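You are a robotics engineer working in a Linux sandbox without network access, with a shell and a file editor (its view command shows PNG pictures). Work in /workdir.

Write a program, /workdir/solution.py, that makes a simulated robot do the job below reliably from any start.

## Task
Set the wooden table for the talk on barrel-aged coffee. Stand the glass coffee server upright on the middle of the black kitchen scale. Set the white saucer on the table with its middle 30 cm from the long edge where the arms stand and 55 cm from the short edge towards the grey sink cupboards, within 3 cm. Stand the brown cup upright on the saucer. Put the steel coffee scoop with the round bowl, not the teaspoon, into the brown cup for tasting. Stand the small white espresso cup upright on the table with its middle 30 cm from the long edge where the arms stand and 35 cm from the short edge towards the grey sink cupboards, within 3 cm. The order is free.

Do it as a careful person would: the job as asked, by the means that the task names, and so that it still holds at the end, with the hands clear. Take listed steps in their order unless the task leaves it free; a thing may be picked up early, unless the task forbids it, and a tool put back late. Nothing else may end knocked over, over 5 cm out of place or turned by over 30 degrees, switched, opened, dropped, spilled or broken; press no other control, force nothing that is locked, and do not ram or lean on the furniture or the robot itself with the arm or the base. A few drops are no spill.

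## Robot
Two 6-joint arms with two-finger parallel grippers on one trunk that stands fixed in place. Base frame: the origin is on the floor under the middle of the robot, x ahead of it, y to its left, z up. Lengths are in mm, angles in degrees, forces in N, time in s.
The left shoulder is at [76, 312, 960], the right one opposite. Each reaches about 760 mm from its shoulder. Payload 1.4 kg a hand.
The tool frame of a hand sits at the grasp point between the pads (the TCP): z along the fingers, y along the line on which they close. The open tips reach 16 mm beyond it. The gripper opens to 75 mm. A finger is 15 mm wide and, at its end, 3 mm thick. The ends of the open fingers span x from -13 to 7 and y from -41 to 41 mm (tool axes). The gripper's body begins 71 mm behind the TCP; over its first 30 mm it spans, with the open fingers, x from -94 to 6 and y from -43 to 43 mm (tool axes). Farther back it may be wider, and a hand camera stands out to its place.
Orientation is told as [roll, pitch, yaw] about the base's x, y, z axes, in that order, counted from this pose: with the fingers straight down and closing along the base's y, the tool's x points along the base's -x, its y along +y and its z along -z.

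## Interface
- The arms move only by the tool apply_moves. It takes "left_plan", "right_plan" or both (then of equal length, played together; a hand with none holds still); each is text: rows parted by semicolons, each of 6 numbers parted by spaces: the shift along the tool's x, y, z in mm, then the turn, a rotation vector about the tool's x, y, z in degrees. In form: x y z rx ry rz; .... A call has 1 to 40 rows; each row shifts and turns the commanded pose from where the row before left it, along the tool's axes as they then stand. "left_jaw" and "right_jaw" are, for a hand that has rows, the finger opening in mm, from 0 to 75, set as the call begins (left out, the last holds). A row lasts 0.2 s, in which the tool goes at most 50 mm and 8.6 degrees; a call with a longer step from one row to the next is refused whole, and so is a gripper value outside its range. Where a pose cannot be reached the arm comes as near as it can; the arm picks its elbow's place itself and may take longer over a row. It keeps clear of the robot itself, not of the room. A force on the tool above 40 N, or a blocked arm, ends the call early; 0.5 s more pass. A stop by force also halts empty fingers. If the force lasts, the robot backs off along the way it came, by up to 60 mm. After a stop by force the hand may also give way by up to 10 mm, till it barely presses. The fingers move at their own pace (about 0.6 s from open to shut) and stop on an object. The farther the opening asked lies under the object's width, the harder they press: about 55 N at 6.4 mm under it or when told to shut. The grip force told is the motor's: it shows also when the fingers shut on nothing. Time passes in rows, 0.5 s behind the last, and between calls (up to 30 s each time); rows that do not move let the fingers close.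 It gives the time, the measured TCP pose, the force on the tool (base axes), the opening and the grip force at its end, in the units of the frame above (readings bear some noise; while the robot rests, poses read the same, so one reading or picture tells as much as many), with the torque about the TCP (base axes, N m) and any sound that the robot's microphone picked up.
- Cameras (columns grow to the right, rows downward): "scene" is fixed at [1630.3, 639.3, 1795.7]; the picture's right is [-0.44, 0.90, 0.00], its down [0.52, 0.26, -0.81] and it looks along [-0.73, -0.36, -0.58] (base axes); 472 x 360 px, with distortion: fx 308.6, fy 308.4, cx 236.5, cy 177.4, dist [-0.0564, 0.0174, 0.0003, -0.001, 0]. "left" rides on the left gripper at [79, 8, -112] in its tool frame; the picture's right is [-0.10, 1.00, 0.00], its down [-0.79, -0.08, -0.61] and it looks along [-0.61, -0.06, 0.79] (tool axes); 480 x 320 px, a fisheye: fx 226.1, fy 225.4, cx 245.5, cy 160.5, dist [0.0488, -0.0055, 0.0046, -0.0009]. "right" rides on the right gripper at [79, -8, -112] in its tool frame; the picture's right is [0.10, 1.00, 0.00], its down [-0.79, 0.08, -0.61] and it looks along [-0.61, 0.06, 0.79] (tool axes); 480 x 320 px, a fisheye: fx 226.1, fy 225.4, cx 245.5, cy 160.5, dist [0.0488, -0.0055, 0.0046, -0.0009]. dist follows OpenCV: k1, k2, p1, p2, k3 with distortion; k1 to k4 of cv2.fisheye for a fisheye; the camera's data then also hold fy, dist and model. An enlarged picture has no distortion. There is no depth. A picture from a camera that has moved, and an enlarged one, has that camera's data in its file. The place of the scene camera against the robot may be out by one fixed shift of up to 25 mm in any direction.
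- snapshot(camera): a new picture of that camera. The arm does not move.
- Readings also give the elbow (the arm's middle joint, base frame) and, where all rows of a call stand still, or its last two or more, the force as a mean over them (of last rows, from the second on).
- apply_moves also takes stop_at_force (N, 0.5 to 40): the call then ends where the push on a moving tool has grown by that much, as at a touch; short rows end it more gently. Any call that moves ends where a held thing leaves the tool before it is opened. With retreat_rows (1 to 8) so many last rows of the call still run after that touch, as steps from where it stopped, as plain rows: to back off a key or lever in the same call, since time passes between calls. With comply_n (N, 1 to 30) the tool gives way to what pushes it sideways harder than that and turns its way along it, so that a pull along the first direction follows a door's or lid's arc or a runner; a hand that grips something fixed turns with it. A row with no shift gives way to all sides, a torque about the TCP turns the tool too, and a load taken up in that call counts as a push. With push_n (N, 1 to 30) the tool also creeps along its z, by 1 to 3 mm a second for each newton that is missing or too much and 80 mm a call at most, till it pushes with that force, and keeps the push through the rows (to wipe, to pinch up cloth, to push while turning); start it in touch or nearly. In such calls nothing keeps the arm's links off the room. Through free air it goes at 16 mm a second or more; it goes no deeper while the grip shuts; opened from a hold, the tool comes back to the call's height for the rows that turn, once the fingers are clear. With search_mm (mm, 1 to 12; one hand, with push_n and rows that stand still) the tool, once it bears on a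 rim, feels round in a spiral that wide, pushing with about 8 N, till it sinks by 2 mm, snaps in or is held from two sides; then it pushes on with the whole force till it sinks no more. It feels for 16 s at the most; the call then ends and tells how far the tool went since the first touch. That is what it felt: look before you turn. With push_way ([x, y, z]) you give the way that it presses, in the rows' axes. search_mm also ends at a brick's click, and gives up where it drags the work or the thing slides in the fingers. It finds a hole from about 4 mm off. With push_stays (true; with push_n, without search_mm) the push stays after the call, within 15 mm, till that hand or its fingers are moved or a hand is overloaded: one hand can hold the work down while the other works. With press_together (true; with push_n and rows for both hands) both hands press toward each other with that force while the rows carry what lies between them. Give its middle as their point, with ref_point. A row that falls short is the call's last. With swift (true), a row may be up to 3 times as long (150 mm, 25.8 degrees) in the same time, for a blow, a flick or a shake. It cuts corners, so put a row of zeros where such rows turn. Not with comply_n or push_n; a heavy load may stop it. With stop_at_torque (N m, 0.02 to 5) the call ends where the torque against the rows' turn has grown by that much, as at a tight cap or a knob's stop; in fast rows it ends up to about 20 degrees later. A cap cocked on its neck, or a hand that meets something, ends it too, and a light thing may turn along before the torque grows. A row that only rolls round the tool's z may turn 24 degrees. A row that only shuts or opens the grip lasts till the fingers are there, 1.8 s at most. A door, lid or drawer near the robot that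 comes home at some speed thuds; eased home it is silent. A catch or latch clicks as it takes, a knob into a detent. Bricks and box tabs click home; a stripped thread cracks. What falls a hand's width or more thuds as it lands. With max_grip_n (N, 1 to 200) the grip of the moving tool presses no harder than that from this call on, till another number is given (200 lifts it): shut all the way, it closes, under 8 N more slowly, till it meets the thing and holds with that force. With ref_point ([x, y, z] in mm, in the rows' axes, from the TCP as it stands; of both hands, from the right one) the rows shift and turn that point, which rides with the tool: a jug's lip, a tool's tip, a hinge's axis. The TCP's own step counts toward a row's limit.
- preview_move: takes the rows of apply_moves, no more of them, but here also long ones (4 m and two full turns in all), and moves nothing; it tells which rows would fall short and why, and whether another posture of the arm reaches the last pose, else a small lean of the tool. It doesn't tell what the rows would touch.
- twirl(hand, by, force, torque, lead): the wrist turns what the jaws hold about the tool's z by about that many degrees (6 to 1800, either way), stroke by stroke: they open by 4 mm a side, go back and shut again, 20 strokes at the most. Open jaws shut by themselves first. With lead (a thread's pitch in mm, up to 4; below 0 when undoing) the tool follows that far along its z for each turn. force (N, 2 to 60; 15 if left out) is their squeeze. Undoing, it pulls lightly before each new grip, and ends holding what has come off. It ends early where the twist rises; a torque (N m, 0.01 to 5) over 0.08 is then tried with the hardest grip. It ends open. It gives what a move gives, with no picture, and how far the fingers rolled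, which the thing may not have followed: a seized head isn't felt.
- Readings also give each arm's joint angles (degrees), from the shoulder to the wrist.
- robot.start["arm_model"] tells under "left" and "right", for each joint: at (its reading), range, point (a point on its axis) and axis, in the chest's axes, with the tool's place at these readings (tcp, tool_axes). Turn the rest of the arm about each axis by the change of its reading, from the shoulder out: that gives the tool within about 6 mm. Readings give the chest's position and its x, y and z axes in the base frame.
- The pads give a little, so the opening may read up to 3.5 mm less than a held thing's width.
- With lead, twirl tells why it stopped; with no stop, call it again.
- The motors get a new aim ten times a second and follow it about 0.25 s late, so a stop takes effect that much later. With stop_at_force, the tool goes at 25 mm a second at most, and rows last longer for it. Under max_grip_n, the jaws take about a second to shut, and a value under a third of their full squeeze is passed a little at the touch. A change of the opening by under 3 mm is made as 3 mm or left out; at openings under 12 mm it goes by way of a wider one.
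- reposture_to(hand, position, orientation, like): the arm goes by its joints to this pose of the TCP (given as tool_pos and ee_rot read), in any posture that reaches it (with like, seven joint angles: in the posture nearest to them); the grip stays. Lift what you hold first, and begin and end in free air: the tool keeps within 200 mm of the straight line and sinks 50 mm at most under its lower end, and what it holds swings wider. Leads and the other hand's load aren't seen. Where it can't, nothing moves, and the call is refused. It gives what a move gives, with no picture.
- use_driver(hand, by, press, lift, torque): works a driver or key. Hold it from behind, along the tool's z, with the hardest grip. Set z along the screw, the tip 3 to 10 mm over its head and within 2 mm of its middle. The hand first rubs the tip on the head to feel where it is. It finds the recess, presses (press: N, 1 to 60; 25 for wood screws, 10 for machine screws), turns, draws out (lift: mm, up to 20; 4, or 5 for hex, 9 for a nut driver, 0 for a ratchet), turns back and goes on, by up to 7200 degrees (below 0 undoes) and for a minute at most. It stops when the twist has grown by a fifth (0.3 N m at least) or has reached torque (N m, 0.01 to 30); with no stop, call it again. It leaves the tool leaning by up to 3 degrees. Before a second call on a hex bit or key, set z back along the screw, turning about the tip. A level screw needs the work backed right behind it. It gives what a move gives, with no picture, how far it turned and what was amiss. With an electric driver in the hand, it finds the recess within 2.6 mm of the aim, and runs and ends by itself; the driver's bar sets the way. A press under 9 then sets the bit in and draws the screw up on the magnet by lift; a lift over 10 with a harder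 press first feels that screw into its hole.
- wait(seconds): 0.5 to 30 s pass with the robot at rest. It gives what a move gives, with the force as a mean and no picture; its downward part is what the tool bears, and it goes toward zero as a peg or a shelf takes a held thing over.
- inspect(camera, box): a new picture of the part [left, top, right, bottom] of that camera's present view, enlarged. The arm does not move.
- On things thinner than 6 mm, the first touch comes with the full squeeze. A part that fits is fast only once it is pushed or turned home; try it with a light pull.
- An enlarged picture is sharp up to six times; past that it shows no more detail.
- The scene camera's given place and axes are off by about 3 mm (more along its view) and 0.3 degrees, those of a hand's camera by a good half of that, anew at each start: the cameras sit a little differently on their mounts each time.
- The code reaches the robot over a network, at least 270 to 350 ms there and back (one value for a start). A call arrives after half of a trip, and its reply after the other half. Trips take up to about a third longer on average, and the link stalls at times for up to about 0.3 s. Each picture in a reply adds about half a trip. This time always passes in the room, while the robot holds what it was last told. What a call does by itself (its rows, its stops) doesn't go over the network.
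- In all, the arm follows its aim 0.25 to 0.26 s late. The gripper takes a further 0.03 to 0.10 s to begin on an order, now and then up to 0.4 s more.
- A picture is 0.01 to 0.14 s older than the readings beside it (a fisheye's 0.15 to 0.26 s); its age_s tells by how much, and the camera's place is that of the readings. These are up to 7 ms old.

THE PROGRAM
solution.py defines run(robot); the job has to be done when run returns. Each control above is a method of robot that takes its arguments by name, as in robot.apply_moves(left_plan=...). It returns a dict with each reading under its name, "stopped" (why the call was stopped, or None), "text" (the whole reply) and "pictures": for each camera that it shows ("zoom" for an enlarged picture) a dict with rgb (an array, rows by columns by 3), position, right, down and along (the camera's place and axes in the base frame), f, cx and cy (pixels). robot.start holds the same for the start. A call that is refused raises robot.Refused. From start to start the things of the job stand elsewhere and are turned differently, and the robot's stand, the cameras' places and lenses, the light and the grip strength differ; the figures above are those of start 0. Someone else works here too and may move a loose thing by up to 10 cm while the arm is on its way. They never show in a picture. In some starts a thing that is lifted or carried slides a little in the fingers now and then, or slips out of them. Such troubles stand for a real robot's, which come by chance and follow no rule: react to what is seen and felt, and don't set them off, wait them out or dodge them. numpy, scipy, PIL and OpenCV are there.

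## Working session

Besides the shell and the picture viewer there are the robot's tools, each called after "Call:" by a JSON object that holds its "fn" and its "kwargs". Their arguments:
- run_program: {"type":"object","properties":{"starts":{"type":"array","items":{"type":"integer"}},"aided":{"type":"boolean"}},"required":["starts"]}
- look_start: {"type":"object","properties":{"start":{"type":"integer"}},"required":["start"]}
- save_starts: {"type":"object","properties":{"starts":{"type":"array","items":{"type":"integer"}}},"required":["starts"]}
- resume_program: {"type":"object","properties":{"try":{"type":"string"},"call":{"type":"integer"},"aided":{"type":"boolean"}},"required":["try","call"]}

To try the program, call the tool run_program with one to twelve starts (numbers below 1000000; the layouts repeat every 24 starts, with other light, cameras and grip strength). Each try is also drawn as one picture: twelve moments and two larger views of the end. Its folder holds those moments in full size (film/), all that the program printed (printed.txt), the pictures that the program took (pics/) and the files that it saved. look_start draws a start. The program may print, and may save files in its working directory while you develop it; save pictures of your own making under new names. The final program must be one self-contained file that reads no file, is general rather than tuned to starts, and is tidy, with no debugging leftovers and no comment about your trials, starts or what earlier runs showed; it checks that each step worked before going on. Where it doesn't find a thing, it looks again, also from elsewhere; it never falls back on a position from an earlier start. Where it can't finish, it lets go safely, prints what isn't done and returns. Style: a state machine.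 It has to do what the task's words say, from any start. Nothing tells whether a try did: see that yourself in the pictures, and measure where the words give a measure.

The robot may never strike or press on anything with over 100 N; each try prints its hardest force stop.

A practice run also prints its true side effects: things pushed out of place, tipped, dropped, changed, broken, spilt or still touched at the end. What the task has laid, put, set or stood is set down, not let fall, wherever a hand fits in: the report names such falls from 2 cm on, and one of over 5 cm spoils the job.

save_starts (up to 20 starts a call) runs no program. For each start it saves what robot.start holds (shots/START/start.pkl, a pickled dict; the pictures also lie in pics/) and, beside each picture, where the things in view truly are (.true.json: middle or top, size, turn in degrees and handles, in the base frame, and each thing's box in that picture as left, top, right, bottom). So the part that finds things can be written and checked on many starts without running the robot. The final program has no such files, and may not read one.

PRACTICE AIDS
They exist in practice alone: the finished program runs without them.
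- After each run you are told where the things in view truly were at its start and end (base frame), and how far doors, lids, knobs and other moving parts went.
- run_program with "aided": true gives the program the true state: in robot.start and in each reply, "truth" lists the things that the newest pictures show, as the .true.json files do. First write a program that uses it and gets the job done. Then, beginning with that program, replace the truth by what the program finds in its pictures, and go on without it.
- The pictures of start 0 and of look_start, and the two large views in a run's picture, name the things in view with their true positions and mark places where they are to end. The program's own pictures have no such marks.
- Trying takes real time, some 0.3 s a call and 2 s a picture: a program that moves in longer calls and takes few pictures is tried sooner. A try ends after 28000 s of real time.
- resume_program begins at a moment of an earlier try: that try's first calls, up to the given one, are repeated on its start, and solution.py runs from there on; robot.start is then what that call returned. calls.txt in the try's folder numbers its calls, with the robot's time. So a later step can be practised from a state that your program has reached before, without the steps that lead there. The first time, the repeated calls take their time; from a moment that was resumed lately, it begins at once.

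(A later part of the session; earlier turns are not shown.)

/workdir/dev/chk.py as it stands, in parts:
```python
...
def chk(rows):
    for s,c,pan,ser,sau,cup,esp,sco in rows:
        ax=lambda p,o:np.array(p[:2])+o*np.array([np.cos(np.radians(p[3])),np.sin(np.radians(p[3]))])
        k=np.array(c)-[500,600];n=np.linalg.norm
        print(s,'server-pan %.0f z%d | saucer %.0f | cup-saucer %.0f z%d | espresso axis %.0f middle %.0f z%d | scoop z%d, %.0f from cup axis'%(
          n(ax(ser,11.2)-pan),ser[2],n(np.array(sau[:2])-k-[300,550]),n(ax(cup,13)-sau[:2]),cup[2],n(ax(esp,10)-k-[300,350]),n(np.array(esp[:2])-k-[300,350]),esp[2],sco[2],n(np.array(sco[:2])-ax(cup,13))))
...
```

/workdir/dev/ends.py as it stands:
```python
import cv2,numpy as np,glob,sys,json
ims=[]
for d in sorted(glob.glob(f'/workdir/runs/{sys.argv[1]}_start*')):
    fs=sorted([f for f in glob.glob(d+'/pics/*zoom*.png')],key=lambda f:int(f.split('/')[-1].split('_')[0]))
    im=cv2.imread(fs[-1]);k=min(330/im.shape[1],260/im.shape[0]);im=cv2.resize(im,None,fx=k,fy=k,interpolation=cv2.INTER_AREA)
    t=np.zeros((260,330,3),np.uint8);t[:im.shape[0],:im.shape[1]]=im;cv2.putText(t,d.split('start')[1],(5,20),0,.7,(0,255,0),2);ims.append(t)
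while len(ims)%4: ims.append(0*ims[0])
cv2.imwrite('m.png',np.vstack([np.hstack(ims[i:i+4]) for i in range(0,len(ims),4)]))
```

```bash
cd /workdir/dev; python3 - <<'E'
from chk import chk
chk([
(151,(900,-175),(738,89),(730,76,978,27),(702,-232),(687,-231,935,2),(707,-421,922,-106),(673,-213,960)),
(152,(850,-125),(616,170),(601,177,978,6),(650,-179),(666,-187,935,143),(658,-370,922,-77),(623,-186,960)),
(153,(850,-25),(688,315),(694,303,978,87),(648,-73),(670,-65,935,-149),(655,-270,922,-73),(632,-86,959)),
(154,(850,-25),(614,270),(618,282,978,-113),(649,-71),(670,-74,935,-177),(654,-265,922,-89),(628,-85,959)),
(155,(800,225),(638,596),(627,601,978,-47),(602,174),(606,187,935,-100),(611,-31,922,130),(580,153,960)),
(156,(850,175),(625,470),(627,455,978,107),(652,119),(652,117,935,20),(662,-68,922,-118),(638,105,959)),
(157,(850,175),(722,470),(718,467,978,47),(656,123),(663,106,935,76),(664,-65,922,-122),(641,101,959)),
(158,(900,-75),(738,259),(733,272,978,-56),(699,-130),(689,-123,935,6),(699,-338,922,101),(674,-135,959)),
(159,(800,125),(610,420),(601,418,978,-7),(603,72),(614,62,935,134),(604,-137,922,100),(582,50,959)),
(160,(850,-25),(688,186),(677,174,978,63),(650,-75),(651,-67,935,-83),(651,-267,922,-46),(629,-59,959)),
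(161,(800,225),(638,590),(635,599,978,-54),(604,175),(604,182,935,-73),(602,-14,922,-76),(586,148,959)),
(162,(800,225),(638,485),(629,496,978,-58),(601,171),(589,175,935,-28),(598,-30,922,17),(578,147,959))])
E
python3 ends.py 047; for s in 151 152 161; do grep -n -i -B1 -A1 "left the tool" ../runs/047_start$s/calls.txt | cut -c1-260; done; head -c 600 ../runs/047_start152/calls.txt
```

```text
151 server-pan 8 z978 | saucer 7 | cup-saucer 2 z935 | espresso axis 7 middle 8 z922 | scoop z960, 32 from cup axis
152 server-pan 9 z978 | saucer 4 | cup-saucer 6 z935 | espresso axis 11 middle 9 z922 | scoop z960, 33 from cup axis
153 server-pan 7 z978 | saucer 3 | cup-saucer 11 z935 | espresso axis 9 middle 7 z922 | scoop z959, 30 from cup axis
154 server-pan 2 z978 | saucer 4 | cup-saucer 9 z935 | espresso axis 4 middle 11 z922 | scoop z959, 31 from cup axis
155 server-pan 5 z978 | saucer 2 | cup-saucer 2 z935 | espresso axis 5 middle 13 z922 | scoop z960, 32 from cup axis
156 server-pan 4 z978 | saucer 6 | cup-saucer 12 z935 | espresso axis 8 middle 14 z922 | scoop z959, 31 from cup axis
157 server-pan 6 z978 | saucer 6 | cup-saucer 11 z935 | espresso axis 9 middle 17 z922 | scoop z959, 31 from cup axis
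158 server-pan 4 z978 | saucer 5 | cup-saucer 9 z935 | espresso axis 4 middle 13 z922 | scoop z959, 31 from cup axis
159 server-pan 4 z978 | saucer 4 | cup-saucer 2 z935 | espresso axis 3 middle 13 z922 | scoop z959, 31 from cup axis
160 server-pan 6 z978 | saucer 0 | cup-saucer 6 z935 | espresso axis 8 middle 8 z922 | scoop z959, 32 from cup axis
161 server-pan 4 z978 | saucer 4 | cup-saucer 7 z935 | espresso axis 5 middle 11 z922 | scoop z959, 31 from cup axis
162 server-pan 3 z978 | saucer 4 | cup-saucer 2 z935 | espresso axis 8 middle 5 z922 | scoop z959, 31 from cup axis
1 1.8 s apply_moves
2 5.6 s apply_moves
3 7.5 s apply_moves
4 11.3 s apply_moves
5 11.7 s snapshot
6 12.2 s inspect
7 12.6 s inspect
8 13.1 s inspect
9 13.6 s inspect
10 14.1 s inspect
11 14.6 s inspect
12 15.1 s inspect
13 15.6 s inspect
14 16.0 s inspect
15 16.6 s inspect
16 17.1 s inspect
17 21.1 s apply_moves
18 21.4 s snapshot
19 26.4 s apply_moves
20 26.8 s snapshot
21 30.3 s apply_moves
22 30.6 s snapshot
23 37.5 s apply_moves
24 37.8 s snapshot
25 44.0 s apply_moves
26 47.5 s apply_moves
27 47.9 s snapshot
28 52.8 s apply_moves
29 53.1 s snapshot
30 56.9 s apply_moves
31 57.3 s snapsho
```

View /workdir/dev/m.png

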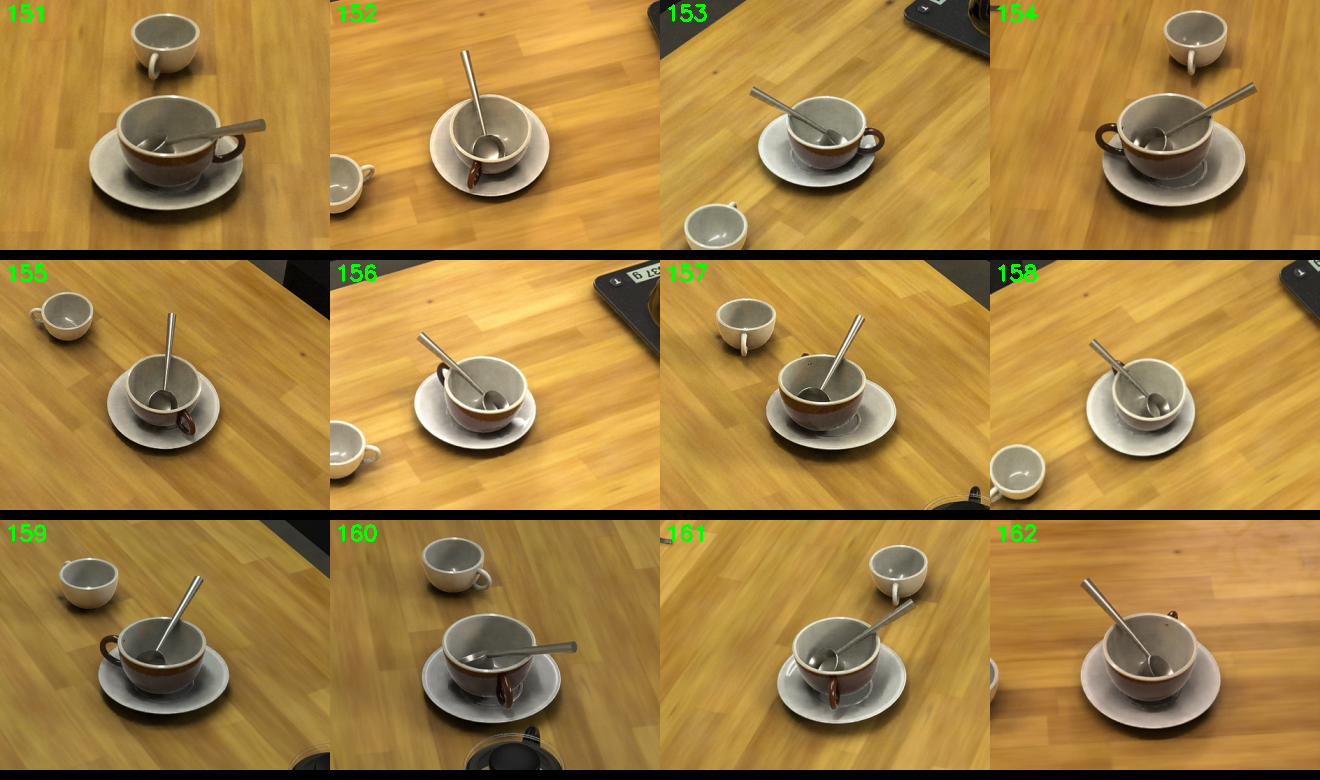

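Call:
{"fn": "run_program", "kwargs": {"starts": [240000,240001,240002,240003,240004,240005,240006,240007,240008,240009,240010,240011]}}

```text
start 240000: the program ran to its end; ended at 416 s after 273 calls; force stops 0; side effects: none; picture: runs/048_start240000/film.png
truly, at the start (base frame, mm): coffee server middle [457.0, 378.0, 960.0], turned 91.0 degrees; kitchen scale pan top [638.0, 556.0, 918.0], turned -90.0 degrees; saucer middle [687.0, 304.0, 910.0], turned -152.0 degrees; tasting table top [800.0, 325.0, 900.0], turned -90.0 degrees; coffee cup middle [384.0, 213.0, 929.0], turned -113.0 degrees; espresso cup middle [467.0, 3.0, 922.0], turned 54.0 degrees; coffee scoop middle [392.0, 571.0, 912.0], turned -85.0 degrees; server lid middle [457.0, 389.0, 1017.0], turned 91.0 degrees; kitchen scale middle [620.0, 556.0, 909.0], turned -90.0 degrees
truly, at the end (base frame, mm): coffee server middle [638.0, 540.0, 978.0], turned 115.0 degrees; kitchen scale pan top [638.0, 556.0, 918.0], turned -90.0 degrees; saucer middle [599.0, 272.0, 910.0], turned -173.0 degrees; tasting table top [800.0, 325.0, 900.0], turned -90.0 degrees; coffee cup middle [604.0, 281.0, 935.0], turned -107.0 degrees; espresso cup middle [599.0, 62.0, 922.0], turned 59.0 degrees; coffee scoop middle [571.0, 275.0, 959.0], turned 165.0 degrees; kitchen scale tare button middle [534.0, 501.0, 919.0], slid to -0.0 (shut 0.0, open 2.0)
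truly, parts that move: kitchen scale tare button slides from 0 (shut) to 2 (open) mm: -0 at the start, -0 to -0 on the way, -0 at the end

start 240001: the program ran to its end; ended at 902 s after 457 calls; force stops 0; side effects: none; picture: runs/048_start240001/film.png
truly, at the start (base frame, mm): coffee server middle [442.0, 1.0, 960.0], turned -90.0 degrees; kitchen scale pan top [630.0, 170.0, 918.0], turned -90.0 degrees; saucer middle [649.0, -47.0, 910.0], turned -43.0 degrees; tasting table top [850.0, -125.0, 900.0], turned -90.0 degrees; coffee cup middle [397.0, -186.0, 929.0], turned -96.0 degrees; espresso cup middle [432.0, -486.0, 922.0], turned -56.0 degrees; coffee scoop middle [437.0, 299.0, 912.0], turned 77.0 degrees; kitchen scale tare button middle [526.0, 115.0, 919.0], slid to -0.0 (shut 0.0, open 2.0); kitchen scale middle [612.0, 170.0, 909.0], turned -90.0 degrees; server lid middle [442.0, -10.0, 1017.0], turned -90.0 degrees
truly, at the end (base frame, mm): coffee server middle [631.0, 185.0, 978.0], turned -110.0 degrees; kitchen scale pan top [630.0, 170.0, 918.0], turned -90.0 degrees; saucer middle [653.0, -179.0, 910.0], turned -74.0 degrees; tasting table top [850.0, -125.0, 900.0], turned -90.0 degrees; coffee cup middle [659.0, -162.0, 935.0], turned -96.0 degrees; espresso cup middle [652.0, -368.0, 922.0], turned -58.0 degrees; coffee scoop middle [627.0, -172.0, 959.0], turned 165.0 degrees
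truly, parts that move: kitchen scale tare button slides from 0 (shut) to 2 (open) mm: -0 at the start, -0 to -0 on the way, -0 at the end
the server has slipped in the fingers
the brown cup is not seen in its place

start 240002: the program ran to its end; ended at 477 s after 306 calls; force stops 0; side effects: none; picture: runs/048_start240002/film.png
truly, at the start (base frame, mm): coffee server middle [387.0, 324.0, 960.0], turned -2.0 degrees; kitchen scale pan top [638.0, 484.0, 918.0], turned -90.0 degrees; saucer middle [680.0, 216.0, 910.0], turned -156.0 degrees; tasting table top [800.0, 225.0, 900.0], turned -90.0 degrees; coffee cup middle [368.0, 149.0, 929.0], turned 64.0 degrees; espresso cup middle [509.0, -73.0, 922.0], turned -95.0 degrees; coffee scoop middle [423.0, 648.0, 912.0], turned 124.0 degrees; server lid middle [398.0, 324.0, 1017.0], turned -2.0 degrees; kitchen scale tare button middle [534.0, 429.0, 919.0], slid to -0.0 (shut 0.0, open 2.0)
truly, at the end (base frame, mm): coffee server middle [632.0, 492.0, 978.0], turned -44.0 degrees; kitchen scale pan top [638.0, 484.0, 918.0], turned -90.0 degrees; saucer middle [597.0, 176.0, 910.0], turned 152.0 degrees; tasting table top [800.0, 225.0, 900.0], turned -90.0 degrees; coffee cup middle [593.0, 166.0, 935.0], turned 63.0 degrees; espresso cup middle [605.0, -16.0, 922.0], turned -99.0 degrees; coffee scoop middle [576.0, 199.0, 959.0], turned 147.0 degrees
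truly, parts that move: kitchen scale tare button slides from 0 (shut) to 2 (open) mm: -0 at the start, -0 to -0 on the way, -0 at the end

start 240003: the program ran to its end; ended at 487 s after 316 calls; force stops 0; side effects: none; picture: runs/048_start240003/film.png
truly, at the start (base frame, mm): coffee server middle [521.0, 87.0, 960.0], turned 179.0 degrees; kitchen scale pan top [688.0, 305.0, 918.0], turned -90.0 degrees; saucer middle [723.0, 7.0, 910.0], turned -70.0 degrees; tasting table top [850.0, 75.0, 900.0], turned -90.0 degrees; coffee cup middle [462.0, -67.0, 929.0], turned 170.0 degrees; espresso cup middle [492.0, -367.0, 922.0], turned -4.0 degrees; coffee scoop middle [480.0, 297.0, 912.0], turned -48.0 degrees; server lid middle [510.0, 87.0, 1017.0], turned 179.0 degrees; kitchen scale middle [670.0, 305.0, 909.0], turned -90.0 degrees
truly, at the end (base frame, mm): coffee server middle [699.0, 292.0, 978.0], turned 109.0 degrees; kitchen scale pan top [688.0, 305.0, 918.0], turned -90.0 degrees; saucer middle [649.0, 18.0, 910.0], turned -69.0 degrees; tasting table top [850.0, 75.0, 900.0], turned -90.0 degrees; coffee cup middle [666.0, 10.0, 935.0], turned 170.0 degrees; espresso cup middle [646.0, -178.0, 922.0], turned 1.0 degrees; coffee scoop middle [630.0, -8.0, 959.0], turned -147.0 degrees
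truly, parts that move: kitchen scale tare button slides from 0 (shut) to 2 (open) mm: -0 at the start, -0 to -0 on the way, -0 at the end
let_go: the left arm cannot reach its aim

start 240004: the program ran to its end; ended at 584 s after 320 calls; force stops 0; side effects: none; picture: runs/048_start240004/film.png
truly, at the start (base frame, mm): coffee server middle [416.0, 98.0, 960.0], turned -4.0 degrees; kitchen scale pan top [644.0, 270.0, 918.0], turned -90.0 degrees; saucer middle [667.0, 69.0, 910.0], turned 8.0 degrees; tasting table top [850.0, -25.0, 900.0], turned -90.0 degrees; coffee cup middle [435.0, -61.0, 929.0], turned 157.0 degrees; espresso cup middle [506.0, -285.0, 922.0], turned -19.0 degrees; coffee scoop middle [404.0, 272.0, 912.0], turned 117.0 degrees; server lid middle [427.0, 97.0, 1017.0], turned -4.0 degrees; kitchen scale middle [626.0, 270.0, 909.0], turned -90.0 degrees
truly, at the end (base frame, mm): coffee server middle [634.0, 259.0, 978.0], turned 37.0 degrees; kitchen scale pan top [644.0, 270.0, 918.0], turned -90.0 degrees; saucer middle [655.0, -76.0, 910.0], turned -37.0 degrees; tasting table top [850.0, -25.0, 900.0], turned -90.0 degrees; coffee cup middle [675.0, -84.0, 935.0], turned 153.0 degrees; espresso cup middle [644.0, -273.0, 922.0], turned -21.0 degrees; coffee scoop middle [633.0, -84.0, 959.0], turned -178.0 degrees
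truly, parts that move: kitchen scale tare button slides from 0 (shut) to 2 (open) mm: -0 at the start, -0 to -0 on the way, -0 at the end
the server has slipped in the fingers

start 240005: the program ran to its end; ended at 467 s after 276 calls; force stops 0; side effects: none; picture: runs/048_start240005/film.png
truly, at the start (base frame, mm): coffee server middle [449.0, 249.0, 960.0], turned -139.0 degrees; kitchen scale pan top [688.0, 430.0, 918.0], turned -90.0 degrees; saucer middle [707.0, 231.0, 910.0], turned -16.0 degrees; tasting table top [850.0, 75.0, 900.0], turned -90.0 degrees; coffee cup middle [409.0, -28.0, 929.0], turned 11.0 degrees; espresso cup middle [510.0, -269.0, 922.0], turned 86.0 degrees; coffee scoop middle [400.0, 486.0, 912.0], turned 47.0 degrees; server lid middle [441.0, 242.0, 1017.0], turned -138.0 degrees
truly, at the end (base frame, mm): coffee server middle [680.0, 442.0, 978.0], turned -58.0 degrees; kitchen scale pan top [688.0, 430.0, 918.0], turned -90.0 degrees; saucer middle [657.0, 26.0, 910.0], turned -68.0 degrees; tasting table top [850.0, 75.0, 900.0], turned -90.0 degrees; coffee cup middle [651.0, 17.0, 935.0], turned 16.0 degrees; espresso cup middle [654.0, -187.0, 922.0], turned 85.0 degrees; coffee scoop middle [639.0, 0.0, 959.0], turned -150.0 degrees
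truly, parts that move: kitchen scale tare button slides from 0 (shut) to 2 (open) mm: -0 at the start, -0 to -0 on the way, -0 at the end

start 240006: the program ran to its end; ended at 470 s after 274 calls; force stops 0; side effects: none; picture: runs/048_start240006/film.png
truly, at the start (base frame, mm): coffee server middle [500.0, 119.0, 960.0], turned -90.0 degrees; kitchen scale pan top [688.0, 288.0, 918.0], turned -90.0 degrees; saucer middle [711.0, -18.0, 910.0], turned 23.0 degrees; tasting table top [850.0, 75.0, 900.0], turned -90.0 degrees; coffee cup middle [440.0, -91.0, 929.0], turned -3.0 degrees; espresso cup middle [610.0, -315.0, 922.0], turned 53.0 degrees; coffee scoop middle [469.0, 379.0, 912.0], turned 132.0 degrees; server lid middle [500.0, 108.0, 1017.0], turned -90.0 degrees; kitchen scale middle [670.0, 288.0, 909.0], turned -90.0 degrees
truly, at the end (base frame, mm): coffee server middle [693.0, 300.0, 978.0], turned -102.0 degrees; saucer middle [647.0, 28.0, 910.0], turned 23.0 degrees; tasting table top [850.0, 75.0, 900.0], turned -90.0 degrees; coffee cup middle [643.0, 25.0, 935.0], turned 1.0 degrees; espresso cup middle [650.0, -184.0, 922.0], turned 56.0 degrees; coffee scoop middle [628.0, 11.0, 959.0], turned -162.0 degrees
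truly, parts that move: kitchen scale tare button slides from 0 (shut) to 2 (open) mm: -0 at the start, -0 to -0 on the way, -0 at the end

start 240007: the program ran to its end; ended at 711 s after 465 calls; force stops 0; side effects: none; picture: runs/048_start240007/film.png
truly, at the start (base frame, mm): coffee server middle [525.0, -143.0, 960.0], turned 1.0 degrees; kitchen scale pan top [738.0, 89.0, 918.0], turned -90.0 degrees; saucer middle [827.0, -166.0, 910.0], turned -78.0 degrees; tasting table top [900.0, -175.0, 900.0], turned -90.0 degrees; coffee cup middle [526.0, -296.0, 929.0], turned -5.0 degrees; espresso cup middle [538.0, -520.0, 922.0], turned -104.0 degrees; coffee scoop middle [443.0, 81.0, 912.0], turned 58.0 degrees; server lid middle [536.0, -143.0, 1017.0], turned 1.0 degrees; kitchen scale tare button middle [634.0, 34.0, 919.0], slid to -0.0 (shut 0.0, open 2.0)
truly, at the end (base frame, mm): coffee server middle [737.0, 82.0, 978.0], turned 23.0 degrees; saucer middle [702.0, -231.0, 910.0], turned -130.0 degrees; tasting table top [900.0, -175.0, 900.0], turned -90.0 degrees; coffee cup middle [698.0, -230.0, 935.0], turned -7.0 degrees; espresso cup middle [702.0, -415.0, 922.0], turned -105.0 degrees; coffee scoop middle [688.0, -210.0, 959.0], turned 147.0 degrees
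truly, parts that move: kitchen scale tare button slides from 0 (shut) to 2 (open) mm: -0 at the start, -0 to -0 on the way, -0 at the end
the left arm sags far under its load
the saucer has been moved

start 240008: the program ran to its end; ended at 714 s after 379 calls; force stops 0; side effects: none; picture: runs/048_start240008/film.png
truly, at the start (base frame, mm): coffee server middle [461.0, -3.0, 960.0], turned -3.0 degrees; kitchen scale pan top [616.0, 170.0, 918.0], turned -90.0 degrees; saucer middle [692.0, -104.0, 910.0], turned 69.0 degrees; tasting table top [850.0, -125.0, 900.0], turned -90.0 degrees; coffee cup middle [424.0, -167.0, 929.0], turned 138.0 degrees; espresso cup middle [415.0, -489.0, 922.0], turned -74.0 degrees; coffee scoop middle [379.0, 187.0, 912.0], turned 92.0 degrees; kitchen scale tare button middle [512.0, 115.0, 919.0], slid to -0.0 (shut 0.0, open 2.0); kitchen scale middle [598.0, 170.0, 909.0], turned -90.0 degrees; server lid middle [472.0, -4.0, 1017.0], turned -3.0 degrees
truly, at the end (base frame, mm): coffee server middle [603.0, 180.0, 978.0], turned 0.0 degrees; kitchen scale pan top [616.0, 170.0, 918.0], turned -90.0 degrees; saucer middle [651.0, -180.0, 910.0], turned 62.0 degrees; tasting table top [850.0, -125.0, 900.0], turned -90.0 degrees; coffee cup middle [662.0, -190.0, 935.0], turned 127.0 degrees; espresso cup middle [655.0, -370.0, 922.0], turned -76.0 degrees; coffee scoop middle [619.0, -178.0, 960.0], turned 163.0 degrees
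truly, parts that move: kitchen scale tare button slides from 0 (shut) to 2 (open) mm: -0 at the start, -0 to -0 on the way, -0 at the end
the right arm sags far under its load
let_go: the right arm cannot reach its aim

start 240009: the program ran to its end; ended at 899 s after 526 calls; force stops 0; side effects: none; picture: runs/048_start240009/film.png
truly, at the start (base frame, mm): coffee server middle [488.0, 115.0, 960.0], turned -136.0 degrees; kitchen scale pan top [688.0, 315.0, 918.0], turned -90.0 degrees; saucer middle [756.0, 116.0, 910.0], turned -28.0 degrees; tasting table top [850.0, -25.0, 900.0], turned -90.0 degrees; coffee cup middle [430.0, -96.0, 929.0], turned -142.0 degrees; espresso cup middle [576.0, -259.0, 922.0], turned -66.0 degrees; coffee scoop middle [427.0, 283.0, 912.0], turned 1.0 degrees; server lid middle [480.0, 107.0, 1017.0], turned -136.0 degrees; kitchen scale middle [670.0, 315.0, 909.0], turned -90.0 degrees
truly, at the end (base frame, mm): coffee server middle [689.0, 302.0, 978.0], turned 104.0 degrees; kitchen scale pan top [688.0, 315.0, 918.0], turned -90.0 degrees; saucer middle [658.0, -73.0, 910.0], turned -73.0 degrees; tasting table top [850.0, -25.0, 900.0], turned -90.0 degrees; coffee cup middle [671.0, -62.0, 935.0], turned -139.0 degrees; espresso cup middle [656.0, -264.0, 922.0], turned -63.0 degrees; coffee scoop middle [634.0, -85.0, 960.0], turned -162.0 degrees
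truly, parts that move: kitchen scale tare button slides from 0 (shut) to 2 (open) mm: -0 at the start, -0 to -0 on the way, -0 at the end
the brown cup is not seen in its place
let_go: the left arm cannot reach its aim

start 240010: the program ran to its end; ended at 714 s after 416 calls; force stops 0; side effects: none; picture: runs/048_start240010/film.png
truly, at the start (base frame, mm): coffee server middle [426.0, 101.0, 960.0], turned -90.0 degrees; kitchen scale pan top [614.0, 270.0, 918.0], turned -90.0 degrees; saucer middle [729.0, 95.0, 910.0], turned -93.0 degrees; tasting table top [850.0, -25.0, 900.0], turned -90.0 degrees; coffee cup middle [421.0, -132.0, 929.0], turned -176.0 degrees; espresso cup middle [500.0, -401.0, 922.0], turned -91.0 degrees; coffee scoop middle [425.0, 363.0, 912.0], turned 64.0 degrees; server lid middle [426.0, 90.0, 1017.0], turned -90.0 degrees; kitchen scale middle [596.0, 270.0, 909.0], turned -90.0 degrees
truly, at the end (base frame, mm): coffee server middle [620.0, 283.0, 978.0], turned -125.0 degrees; kitchen scale pan top [614.0, 271.0, 918.0], turned -90.0 degrees; saucer middle [650.0, -75.0, 910.0], turned -93.0 degrees; tasting table top [850.0, -25.0, 900.0], turned -90.0 degrees; coffee cup middle [669.0, -77.0, 935.0], turned 175.0 degrees; espresso cup middle [659.0, -268.0, 922.0], turned -93.0 degrees; coffee scoop middle [628.0, -88.0, 959.0], turned -159.0 degrees
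truly, parts that move: kitchen scale tare button slides from 0 (shut) to 2 (open) mm: -0 at the start, -0 to -0 on the way, -0 at the end
the server has slipped in the fingers
the server has slipped in the fingers

start 240011: the program ran to its end; ended at 580 s after 385 calls; force stops 0; side effects: none; picture: runs/048_start240011/film.png
truly, at the start (base frame, mm): coffee server middle [381.0, 456.0, 960.0], turned -44.0 degrees; kitchen scale pan top [638.0, 596.0, 918.0], turned -90.0 degrees; saucer middle [753.0, 339.0, 910.0], turned 16.0 degrees; tasting table top [800.0, 225.0, 900.0], turned -90.0 degrees; coffee cup middle [402.0, 254.0, 929.0], turned -107.0 degrees; espresso cup middle [352.0, -45.0, 922.0], turned 135.0 degrees; coffee scoop middle [384.0, 699.0, 912.0], turned 33.0 degrees; server lid middle [389.0, 448.0, 1017.0], turned -44.0 degrees
truly, at the end (base frame, mm): coffee server middle [628.0, 604.0, 978.0], turned -48.0 degrees; kitchen scale pan top [638.0, 596.0, 918.0], turned -90.0 degrees; saucer middle [600.0, 171.0, 910.0], turned 31.0 degrees; tasting table top [800.0, 225.0, 900.0], turned -90.0 degrees; coffee cup middle [606.0, 186.0, 935.0], turned -112.0 degrees; espresso cup middle [610.0, -30.0, 922.0], turned 128.0 degrees; coffee scoop middle [581.0, 151.0, 959.0], turned -141.0 degrees
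truly, parts that move: kitchen scale tare button slides from 0 (shut) to 2 (open) mm: -0 at the start, -0 to -0 on the way, -0 at the end
```

```bash
cd /workdir/dev; python3 - <<'E'
from chk import chk
chk([
(240000,(800,325),(638,556),(638,540,978,115),(599,272),(604,281,935,-107),(599,62,922,59),(571,275,959)),
(240001,(850,-125),(630,170),(631,185,978,-110),(653,-179),(659,-162,935,-96),(652,-368,922,-58),(627,-172,959)),
(240002,(800,225),(638,484),(632,492,978,-44),(597,176),(593,166,935,63),(605,-16,922,-99),(576,199,959)),
(240003,(850,75),(688,305),(699,292,978,109),(649,18),(666,10,935,170),(646,-178,922,1),(630,-8,959)),
(240004,(850,-25),(644,270),(634,259,978,37),(655,-76),(675,-84,935,153),(644,-273,922,-21),(633,-84,959)),
(240005,(850,75),(688,430),(680,442,978,-58),(657,26),(651,17,935,16),(654,-187,922,85),(639,0,959)),
(240006,(850,75),(688,288),(693,300,978,-102),(647,28),(643,25,935,1),(650,-184,922,56),(628,11,959)),
(240007,(900,-175),(738,89),(737,82,978,23),(702,-231),(698,-230,935,-7),(702,-415,922,-105),(688,-210,959)),
(240008,(850,-125),(616,170),(603,180,978,0),(651,-180),(662,-190,935,127),(655,-370,922,-76),(619,-178,960)),
(240009,(850,-25),(688,315),(689,302,978,104),(658,-73),(671,-62,935,-139),(656,-264,922,-63),(634,-85,960)),
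(240010,(850,-25),(614,271),(620,283,978,-125),(650,-75),(669,-77,935,175),(659,-268,922,-93),(628,-88,959)),
(240011,(800,225),(638,596),(628,604,978,-48),(600,171),(606,186,935,-112),(610,-30,922,128),(581,151,959))])
E
python3 ends.py 048
```

```text
240000 server-pan 8 z978 | saucer 3 | cup-saucer 4 z935 | espresso axis 6 middle 13 z922 | scoop z959, 30 from cup axis
240001 server-pan 5 z978 | saucer 5 | cup-saucer 6 z935 | espresso axis 7 middle 7 z922 | scoop z959, 31 from cup axis
240002 server-pan 2 z978 | saucer 3 | cup-saucer 2 z935 | espresso axis 4 middle 10 z922 | scoop z959, 31 from cup axis
240003 server-pan 8 z978 | saucer 7 | cup-saucer 7 z935 | espresso axis 7 middle 5 z922 | scoop z959, 31 from cup axis
240004 server-pan 4 z978 | saucer 5 | cup-saucer 9 z935 | espresso axis 4 middle 6 z922 | scoop z959, 31 from cup axis
240005 server-pan 3 z978 | saucer 7 | cup-saucer 8 z935 | espresso axis 5 middle 13 z922 | scoop z959, 32 from cup axis
240006 server-pan 3 z978 | saucer 4 | cup-saucer 9 z935 | espresso axis 6 middle 9 z922 | scoop z959, 31 from cup axis
240007 server-pan 10 z978 | saucer 6 | cup-saucer 9 z935 | espresso axis 1 middle 10 z922 | scoop z959, 31 from cup axis
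240008 server-pan 10 z978 | saucer 5 | cup-saucer 3 z935 | espresso axis 9 middle 7 z922 | scoop z960, 35 from cup axis
240009 server-pan 3 z978 | saucer 8 | cup-saucer 4 z935 | espresso axis 11 middle 13 z922 | scoop z960, 31 from cup axis
240010 server-pan 3 z978 | saucer 0 | cup-saucer 6 z935 | espresso axis 9 middle 11 z922 | scoop z959, 31 from cup axis
240011 server-pan 3 z978 | saucer 4 | cup-saucer 3 z935 | espresso axis 5 middle 11 z922 | scoop z959, 31 from cup axis
```

View /workdir/dev/m.png

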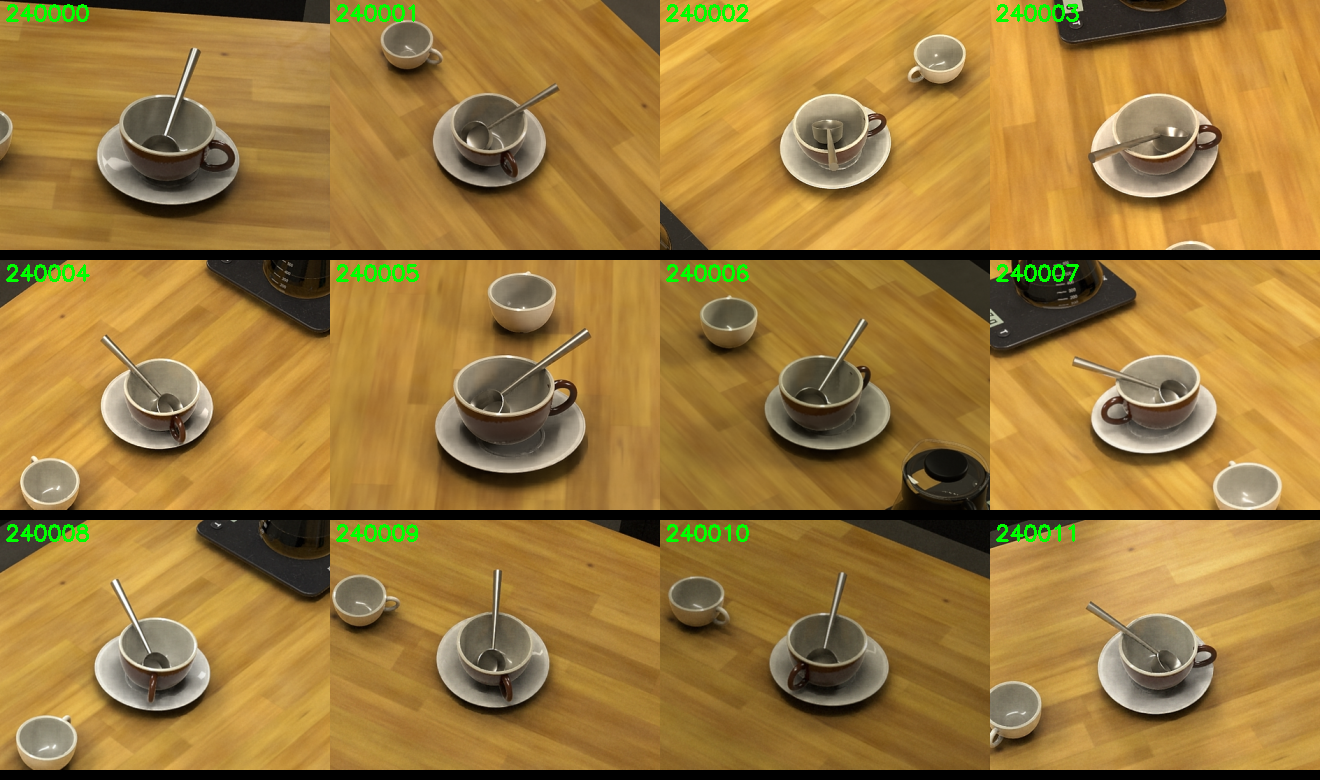

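Call:
{"fn": "run_program", "kwargs": {"starts": [240012,240013,240014,240015,240016,240017,240018,240019,240020,240021,240022,240023]}}

```text
start 240012: the program ran to its end; ended at 727 s after 471 calls; force stops 1, the hardest at 40 N; side effects: none; picture: runs/049_start240012/film.png
truly, at the start (base frame, mm): coffee server middle [433.0, 293.0, 960.0], turned 166.0 degrees; kitchen scale pan top [625.0, 470.0, 918.0], turned -90.0 degrees; saucer middle [647.0, 234.0, 910.0], turned 137.0 degrees; tasting table top [850.0, 175.0, 900.0], turned -90.0 degrees; coffee cup middle [457.0, 13.0, 929.0], turned 25.0 degrees; espresso cup middle [416.0, -203.0, 922.0], turned -116.0 degrees; coffee scoop middle [390.0, 478.0, 912.0], turned -121.0 degrees; server lid middle [422.0, 296.0, 1017.0], turned 166.0 degrees; kitchen scale tare button middle [521.0, 415.0, 919.0], slid to -0.0 (shut 0.0, open 2.0); kitchen scale middle [607.0, 470.0, 909.0], turned -90.0 degrees
truly, at the end (base frame, mm): coffee server middle [619.0, 455.0, 978.0], turned 95.0 degrees; saucer middle [652.0, 119.0, 910.0], turned 116.0 degrees; tasting table top [850.0, 175.0, 900.0], turned -90.0 degrees; coffee cup middle [645.0, 117.0, 935.0], turned 30.0 degrees; espresso cup middle [662.0, -67.0, 922.0], turned -114.0 degrees; coffee scoop middle [629.0, 109.0, 959.0], turned -156.0 degrees
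truly, parts that move: kitchen scale tare button slides from 0 (shut) to 2 (open) mm: -0 at the start, -0 to -0 on the way, -0 at the end
the saucer has been moved
grasp: stopped in row 4 (left hand): the force on the tool passed its limit at 40 N (the readings are from after the stop); the commanded pose is now the measured one

start 240013: the program ran to its end; ended at 435 s after 277 calls; force stops 0; side effects: none; picture: runs/049_start240013/film.png
truly, at the start (base frame, mm): coffee server middle [496.0, 257.0, 960.0], turned 14.0 degrees; kitchen scale pan top [722.0, 470.0, 918.0], turned -90.0 degrees; saucer middle [726.0, 275.0, 910.0], turned 179.0 degrees; tasting table top [850.0, 175.0, 900.0], turned -90.0 degrees; coffee cup middle [440.0, 92.0, 929.0], turned 72.0 degrees; espresso cup middle [638.0, -149.0, 922.0], turned -125.0 degrees; coffee scoop middle [403.0, 510.0, 912.0], turned 137.0 degrees; server lid middle [507.0, 260.0, 1017.0], turned 14.0 degrees; kitchen scale tare button middle [618.0, 415.0, 919.0], slid to -0.0 (shut 0.0, open 2.0); kitchen scale middle [704.0, 470.0, 909.0], turned -90.0 degrees
truly, at the end (base frame, mm): coffee server middle [720.0, 461.0, 978.0], turned 48.0 degrees; kitchen scale pan top [722.0, 470.0, 918.0], turned -90.0 degrees; saucer middle [656.0, 127.0, 910.0], turned 111.0 degrees; tasting table top [850.0, 175.0, 900.0], turned -90.0 degrees; coffee cup middle [664.0, 113.0, 935.0], turned 77.0 degrees; espresso cup middle [662.0, -69.0, 922.0], turned -123.0 degrees; coffee scoop middle [645.0, 147.0, 959.0], turned 143.0 degrees
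truly, parts that move: kitchen scale tare button slides from 0 (shut) to 2 (open) mm: -0 at the start, -0 to -0 on the way, -0 at the end

start 240014: the program ran to its end; ended at 492 s after 317 calls; force stops 0; side effects: none; picture: runs/049_start240014/film.png
truly, at the start (base frame, mm): coffee server middle [493.0, 76.0, 960.0], turned -147.0 degrees; kitchen scale pan top [738.0, 259.0, 918.0], turned -90.0 degrees; saucer middle [783.0, -17.0, 910.0], turned 96.0 degrees; tasting table top [900.0, -75.0, 900.0], turned -90.0 degrees; coffee cup middle [531.0, -97.0, 929.0], turned 10.0 degrees; espresso cup middle [516.0, -232.0, 922.0], turned 86.0 degrees; coffee scoop middle [455.0, 288.0, 912.0], turned -101.0 degrees; server lid middle [484.0, 70.0, 1017.0], turned -147.0 degrees; kitchen scale middle [720.0, 259.0, 909.0], turned -90.0 degrees
truly, at the end (base frame, mm): coffee server middle [727.0, 273.0, 978.0], turned -51.0 degrees; kitchen scale pan top [738.0, 259.0, 918.0], turned -90.0 degrees; saucer middle [703.0, -121.0, 910.0], turned 51.0 degrees; tasting table top [900.0, -75.0, 900.0], turned -90.0 degrees; coffee cup middle [692.0, -124.0, 935.0], turned 5.0 degrees; espresso cup middle [705.0, -333.0, 922.0], turned 80.0 degrees; coffee scoop middle [678.0, -139.0, 959.0], turned -158.0 degrees
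truly, parts that move: kitchen scale tare button slides from 0 (shut) to 2 (open) mm: -0 at the start, -0 to -0 on the way, -0 at the end

start 240015: the program ran to its end; ended at 467 s after 293 calls; force stops 0; side effects: none; picture: runs/049_start240015/film.png
truly, at the start (base frame, mm): coffee server middle [370.0, 268.0, 960.0], turned -29.0 degrees; kitchen scale pan top [610.0, 420.0, 918.0], turned -90.0 degrees; saucer middle [683.0, 179.0, 910.0], turned 0.0 degrees; tasting table top [800.0, 125.0, 900.0], turned -90.0 degrees; coffee cup middle [391.0, 53.0, 929.0], turned 139.0 degrees; espresso cup middle [362.0, -257.0, 922.0], turned 108.0 degrees; coffee scoop middle [371.0, 502.0, 912.0], turned -120.0 degrees; server lid middle [380.0, 263.0, 1017.0], turned -29.0 degrees; kitchen scale tare button middle [506.0, 365.0, 919.0], slid to -0.0 (shut 0.0, open 2.0); kitchen scale middle [592.0, 420.0, 909.0], turned -90.0 degrees
truly, at the end (base frame, mm): coffee server middle [598.0, 428.0, 978.0], turned -47.0 degrees; kitchen scale pan top [610.0, 420.0, 918.0], turned -90.0 degrees; saucer middle [603.0, 73.0, 910.0], turned -52.0 degrees; tasting table top [800.0, 125.0, 900.0], turned -90.0 degrees; coffee cup middle [617.0, 66.0, 935.0], turned 142.0 degrees; espresso cup middle [604.0, -137.0, 922.0], turned 100.0 degrees; coffee scoop middle [584.0, 54.0, 959.0], turned -145.0 degrees
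truly, parts that move: kitchen scale tare button slides from 0 (shut) to 2 (open) mm: -0 at the start, -0 to -0 on the way, -0 at the end

start 240016: the program ran to its end; ended at 534 s after 312 calls; force stops 0; side effects: none; picture: runs/049_start240016/film.png
truly, at the start (base frame, mm): coffee server middle [451.0, -11.0, 960.0], turned 170.0 degrees; kitchen scale pan top [688.0, 186.0, 918.0], turned -90.0 degrees; saucer middle [750.0, -55.0, 910.0], turned 16.0 degrees; tasting table top [850.0, -25.0, 900.0], turned -90.0 degrees; coffee cup middle [401.0, -181.0, 929.0], turned -78.0 degrees; espresso cup middle [551.0, -317.0, 922.0], turned -46.0 degrees; coffee scoop middle [411.0, 189.0, 912.0], turned -141.0 degrees; kitchen scale tare button middle [584.0, 131.0, 919.0], slid to -0.0 (shut 0.0, open 2.0); server lid middle [440.0, -9.0, 1017.0], turned 170.0 degrees; kitchen scale middle [670.0, 186.0, 909.0], turned -90.0 degrees
truly, at the end (base frame, mm): coffee server middle [682.0, 169.0, 978.0], turned 64.0 degrees; kitchen scale pan top [688.0, 186.0, 918.0], turned -90.0 degrees; saucer middle [649.0, -75.0, 910.0], turned 1.0 degrees; tasting table top [850.0, -25.0, 900.0], turned -90.0 degrees; coffee cup middle [654.0, -64.0, 935.0], turned -83.0 degrees; espresso cup middle [650.0, -270.0, 922.0], turned -51.0 degrees; coffee scoop middle [632.0, -58.0, 959.0], turned 148.0 degrees
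truly, parts that move: kitchen scale tare button slides from 0 (shut) to 2 (open) mm: -0 at the start, -0 to -0 on the way, -0 at the end

start 240017: the program ran to its end; ended at 694 s after 411 calls; force stops 0; side effects: none; picture: runs/049_start240017/film.png
truly, at the start (base frame, mm): coffee server middle [450.0, 421.0, 960.0], turned -90.0 degrees; kitchen scale pan top [638.0, 590.0, 918.0], turned -90.0 degrees; saucer middle [746.0, 347.0, 910.0], turned 37.0 degrees; tasting table top [800.0, 225.0, 900.0], turned -90.0 degrees; coffee cup middle [395.0, 207.0, 929.0], turned -69.0 degrees; espresso cup middle [345.0, 4.0, 922.0], turned -74.0 degrees; coffee scoop middle [390.0, 576.0, 912.0], turned 46.0 degrees; server lid middle [450.0, 410.0, 1017.0], turned -90.0 degrees
truly, at the end (base frame, mm): coffee server middle [623.0, 591.0, 978.0], turned -4.0 degrees; kitchen scale pan top [638.0, 590.0, 918.0], turned -90.0 degrees; saucer middle [604.0, 174.0, 910.0], turned 54.0 degrees; tasting table top [800.0, 225.0, 900.0], turned -90.0 degrees; coffee cup middle [601.0, 183.0, 935.0], turned -69.0 degrees; espresso cup middle [609.0, -11.0, 922.0], turned -82.0 degrees; coffee scoop middle [582.0, 149.0, 959.0], turned -144.0 degrees; kitchen scale tare button middle [534.0, 535.0, 919.0], slid to -0.0 (shut 0.0, open 2.0)
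truly, parts that move: kitchen scale tare button slides from 0 (shut) to 2 (open) mm: -0 at the start, -0 to -0 on the way, -0 at the end
the espresso cup is not before the hand
carry: stopped in row 8 (left hand): the held thing left the tool; the commanded pose is now the measured one

start 240018: the program ran to its end; ended at 616 s after 407 calls; force stops 0; side effects: none; picture: runs/049_start240018/film.png
truly, at the start (base frame, mm): coffee server middle [446.0, 307.0, 960.0], turned 175.0 degrees; kitchen scale pan top [638.0, 485.0, 918.0], turned -90.0 degrees; saucer middle [703.0, 217.0, 910.0], turned 108.0 degrees; tasting table top [800.0, 225.0, 900.0], turned -90.0 degrees; coffee cup middle [390.0, 151.0, 929.0], turned -31.0 degrees; espresso cup middle [349.0, -153.0, 922.0], turned 23.0 degrees; coffee scoop middle [458.0, 625.0, 912.0], turned 83.0 degrees; server lid middle [435.0, 308.0, 1017.0], turned 175.0 degrees; kitchen scale tare button middle [534.0, 430.0, 919.0], slid to -0.0 (shut 0.0, open 2.0)
truly, at the end (base frame, mm): coffee server middle [630.0, 496.0, 978.0], turned -58.0 degrees; kitchen scale pan top [638.0, 485.0, 918.0], turned -90.0 degrees; saucer middle [604.0, 169.0, 910.0], turned 78.0 degrees; tasting table top [800.0, 225.0, 900.0], turned -90.0 degrees; coffee cup middle [601.0, 177.0, 935.0], turned -35.0 degrees; espresso cup middle [602.0, -28.0, 922.0], turned 12.0 degrees; coffee scoop middle [589.0, 148.0, 960.0], turned -147.0 degrees; kitchen scale tare button middle [534.0, 430.0, 919.0], slid to -0.0 (shut 0.0, open 2.0)
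truly, parts that move: kitchen scale tare button slides from 0 (shut) to 2 (open) mm: -0 at the start, -0 to -0 on the way, -0 at the end

start 240019: the program ran to its end; ended at 485 s after 289 calls; force stops 0; side effects: none; picture: runs/049_start240019/film.png
truly, at the start (base frame, mm): coffee server middle [421.0, -20.0, 960.0], turned 88.0 degrees; kitchen scale pan top [638.0, 163.0, 918.0], turned -90.0 degrees; saucer middle [685.0, -143.0, 910.0], turned -11.0 degrees; tasting table top [800.0, -75.0, 900.0], turned -90.0 degrees; coffee cup middle [434.0, -248.0, 929.0], turned -100.0 degrees; espresso cup middle [544.0, -407.0, 922.0], turned -80.0 degrees; coffee scoop middle [444.0, 193.0, 912.0], turned 71.0 degrees; server lid middle [421.0, -9.0, 1017.0], turned 88.0 degrees; kitchen scale middle [620.0, 163.0, 909.0], turned -90.0 degrees
truly, at the end (base frame, mm): coffee server middle [638.0, 148.0, 978.0], turned 96.0 degrees; kitchen scale pan top [638.0, 163.0, 918.0], turned -90.0 degrees; saucer middle [598.0, -124.0, 910.0], turned -10.0 degrees; tasting table top [800.0, -75.0, 900.0], turned -90.0 degrees; coffee cup middle [599.0, -112.0, 935.0], turned -103.0 degrees; espresso cup middle [604.0, -319.0, 922.0], turned -84.0 degrees; coffee scoop middle [567.0, -138.0, 959.0], turned -167.0 degrees
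truly, parts that move: kitchen scale tare button slides from 0 (shut) to 2 (open) mm: -0 at the start, -0 to -0 on the way, -0 at the end

start 240020: the program ran to its end; ended at 466 s after 294 calls; force stops 0; side effects: none; picture: runs/049_start240020/film.png
truly, at the start (base frame, mm): coffee server middle [500.0, 254.0, 960.0], turned -90.0 degrees; kitchen scale pan top [688.0, 423.0, 918.0], turned -90.0 degrees; saucer middle [665.0, 181.0, 910.0], turned 92.0 degrees; tasting table top [850.0, 75.0, 900.0], turned -90.0 degrees; coffee cup middle [482.0, 20.0, 929.0], turned 137.0 degrees; espresso cup middle [425.0, -219.0, 922.0], turned -160.0 degrees; coffee scoop middle [463.0, 453.0, 912.0], turned -52.0 degrees; server lid middle [500.0, 243.0, 1017.0], turned -90.0 degrees; kitchen scale middle [670.0, 423.0, 909.0], turned -90.0 degrees
truly, at the end (base frame, mm): coffee server middle [687.0, 433.0, 978.0], turned -90.0 degrees; kitchen scale pan top [688.0, 423.0, 918.0], turned -90.0 degrees; saucer middle [657.0, 22.0, 910.0], turned 39.0 degrees; tasting table top [850.0, 75.0, 900.0], turned -90.0 degrees; coffee cup middle [670.0, 8.0, 935.0], turned 141.0 degrees; espresso cup middle [665.0, -172.0, 922.0], turned -156.0 degrees; coffee scoop middle [633.0, -2.0, 959.0], turned -157.0 degrees
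truly, parts that move: kitchen scale tare button slides from 0 (shut) to 2 (open) mm: -0 at the start, -0 to -0 on the way, -0 at the end

start 240021: the program ran to its end; ended at 439 s after 241 calls; force stops 0; side effects: none; picture: runs/049_start240021/film.png
truly, at the start (base frame, mm): coffee server middle [410.0, 188.0, 960.0], turned 71.0 degrees; kitchen scale pan top [661.0, 370.0, 918.0], turned -90.0 degrees; saucer middle [694.0, 102.0, 910.0], turned -40.0 degrees; tasting table top [850.0, 75.0, 900.0], turned -90.0 degrees; coffee cup middle [431.0, -16.0, 929.0], turned -121.0 degrees; espresso cup middle [555.0, -222.0, 922.0], turned -137.0 degrees; coffee scoop middle [408.0, 431.0, 912.0], turned 122.0 degrees; server lid middle [414.0, 198.0, 1017.0], turned 71.0 degrees; kitchen scale middle [643.0, 370.0, 909.0], turned -90.0 degrees
truly, at the end (base frame, mm): coffee server middle [662.0, 359.0, 978.0], turned 105.0 degrees; saucer middle [645.0, 21.0, 910.0], turned -63.0 degrees; tasting table top [850.0, 75.0, 900.0], turned -90.0 degrees; coffee cup middle [653.0, 30.0, 935.0], turned -114.0 degrees; espresso cup middle [664.0, -172.0, 922.0], turned -140.0 degrees; coffee scoop middle [618.0, 9.0, 959.0], turned -173.0 degrees
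truly, parts that move: kitchen scale tare button slides from 0 (shut) to 2 (open) mm: -0 at the start, -0 to -0 on the way, -0 at the end

start 240022: the program ran to its end; ended at 449 s after 301 calls; force stops 0; side effects: none; picture: runs/049_start240022/film.png
truly, at the start (base frame, mm): coffee server middle [408.0, 186.0, 960.0], turned 8.0 degrees; kitchen scale pan top [688.0, 398.0, 918.0], turned -90.0 degrees; saucer middle [669.0, 159.0, 910.0], turned -9.0 degrees; tasting table top [850.0, 75.0, 900.0], turned -90.0 degrees; coffee cup middle [461.0, -7.0, 929.0], turned 138.0 degrees; espresso cup middle [551.0, -166.0, 922.0], turned -30.0 degrees; coffee scoop middle [404.0, 435.0, 912.0], turned -101.0 degrees; server lid middle [419.0, 187.0, 1017.0], turned 8.0 degrees; kitchen scale middle [670.0, 398.0, 909.0], turned -90.0 degrees
truly, at the end (base frame, mm): coffee server middle [678.0, 390.0, 978.0], turned 50.0 degrees; saucer middle [652.0, 25.0, 910.0], turned -46.0 degrees; tasting table top [850.0, 75.0, 900.0], turned -90.0 degrees; coffee cup middle [658.0, 13.0, 935.0], turned 141.0 degrees; espresso cup middle [645.0, -169.0, 922.0], turned -26.0 degrees; coffee scoop middle [616.0, 15.0, 960.0], turned -178.0 degrees
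truly, parts that move: kitchen scale tare button slides from 0 (shut) to 2 (open) mm: -0 at the start, -0 to -0 on the way, -0 at the end

start 240023: the program ran to its end; ended at 646 s after 410 calls; force stops 0; side effects: none; picture: runs/049_start240023/film.png
truly, at the start (base frame, mm): coffee server middle [436.0, -80.0, 960.0], turned 100.0 degrees; kitchen scale pan top [638.0, 111.0, 918.0], turned -90.0 degrees; saucer middle [659.0, -65.0, 910.0], turned -2.0 degrees; tasting table top [800.0, -125.0, 900.0], turned -90.0 degrees; coffee cup middle [373.0, -258.0, 929.0], turned 163.0 degrees; espresso cup middle [561.0, -452.0, 922.0], turned 159.0 degrees; coffee scoop middle [411.0, 105.0, 912.0], turned -35.0 degrees; kitchen scale middle [620.0, 111.0, 909.0], turned -90.0 degrees; server lid middle [434.0, -69.0, 1017.0], turned 101.0 degrees
truly, at the end (base frame, mm): coffee server middle [626.0, 101.0, 978.0], turned 38.0 degrees; saucer middle [597.0, -174.0, 910.0], turned -33.0 degrees; tasting table top [800.0, -125.0, 900.0], turned -90.0 degrees; coffee cup middle [609.0, -178.0, 935.0], turned 165.0 degrees; espresso cup middle [613.0, -385.0, 922.0], turned 156.0 degrees; coffee scoop middle [569.0, -187.0, 959.0], turned -157.0 degrees
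truly, parts that move: kitchen scale tare button slides from 0 (shut) to 2 (open) mm: -0 at the start, -0 to -0 on the way, -0 at the end
the left arm sags far under its load
the brown cup has been moved
```

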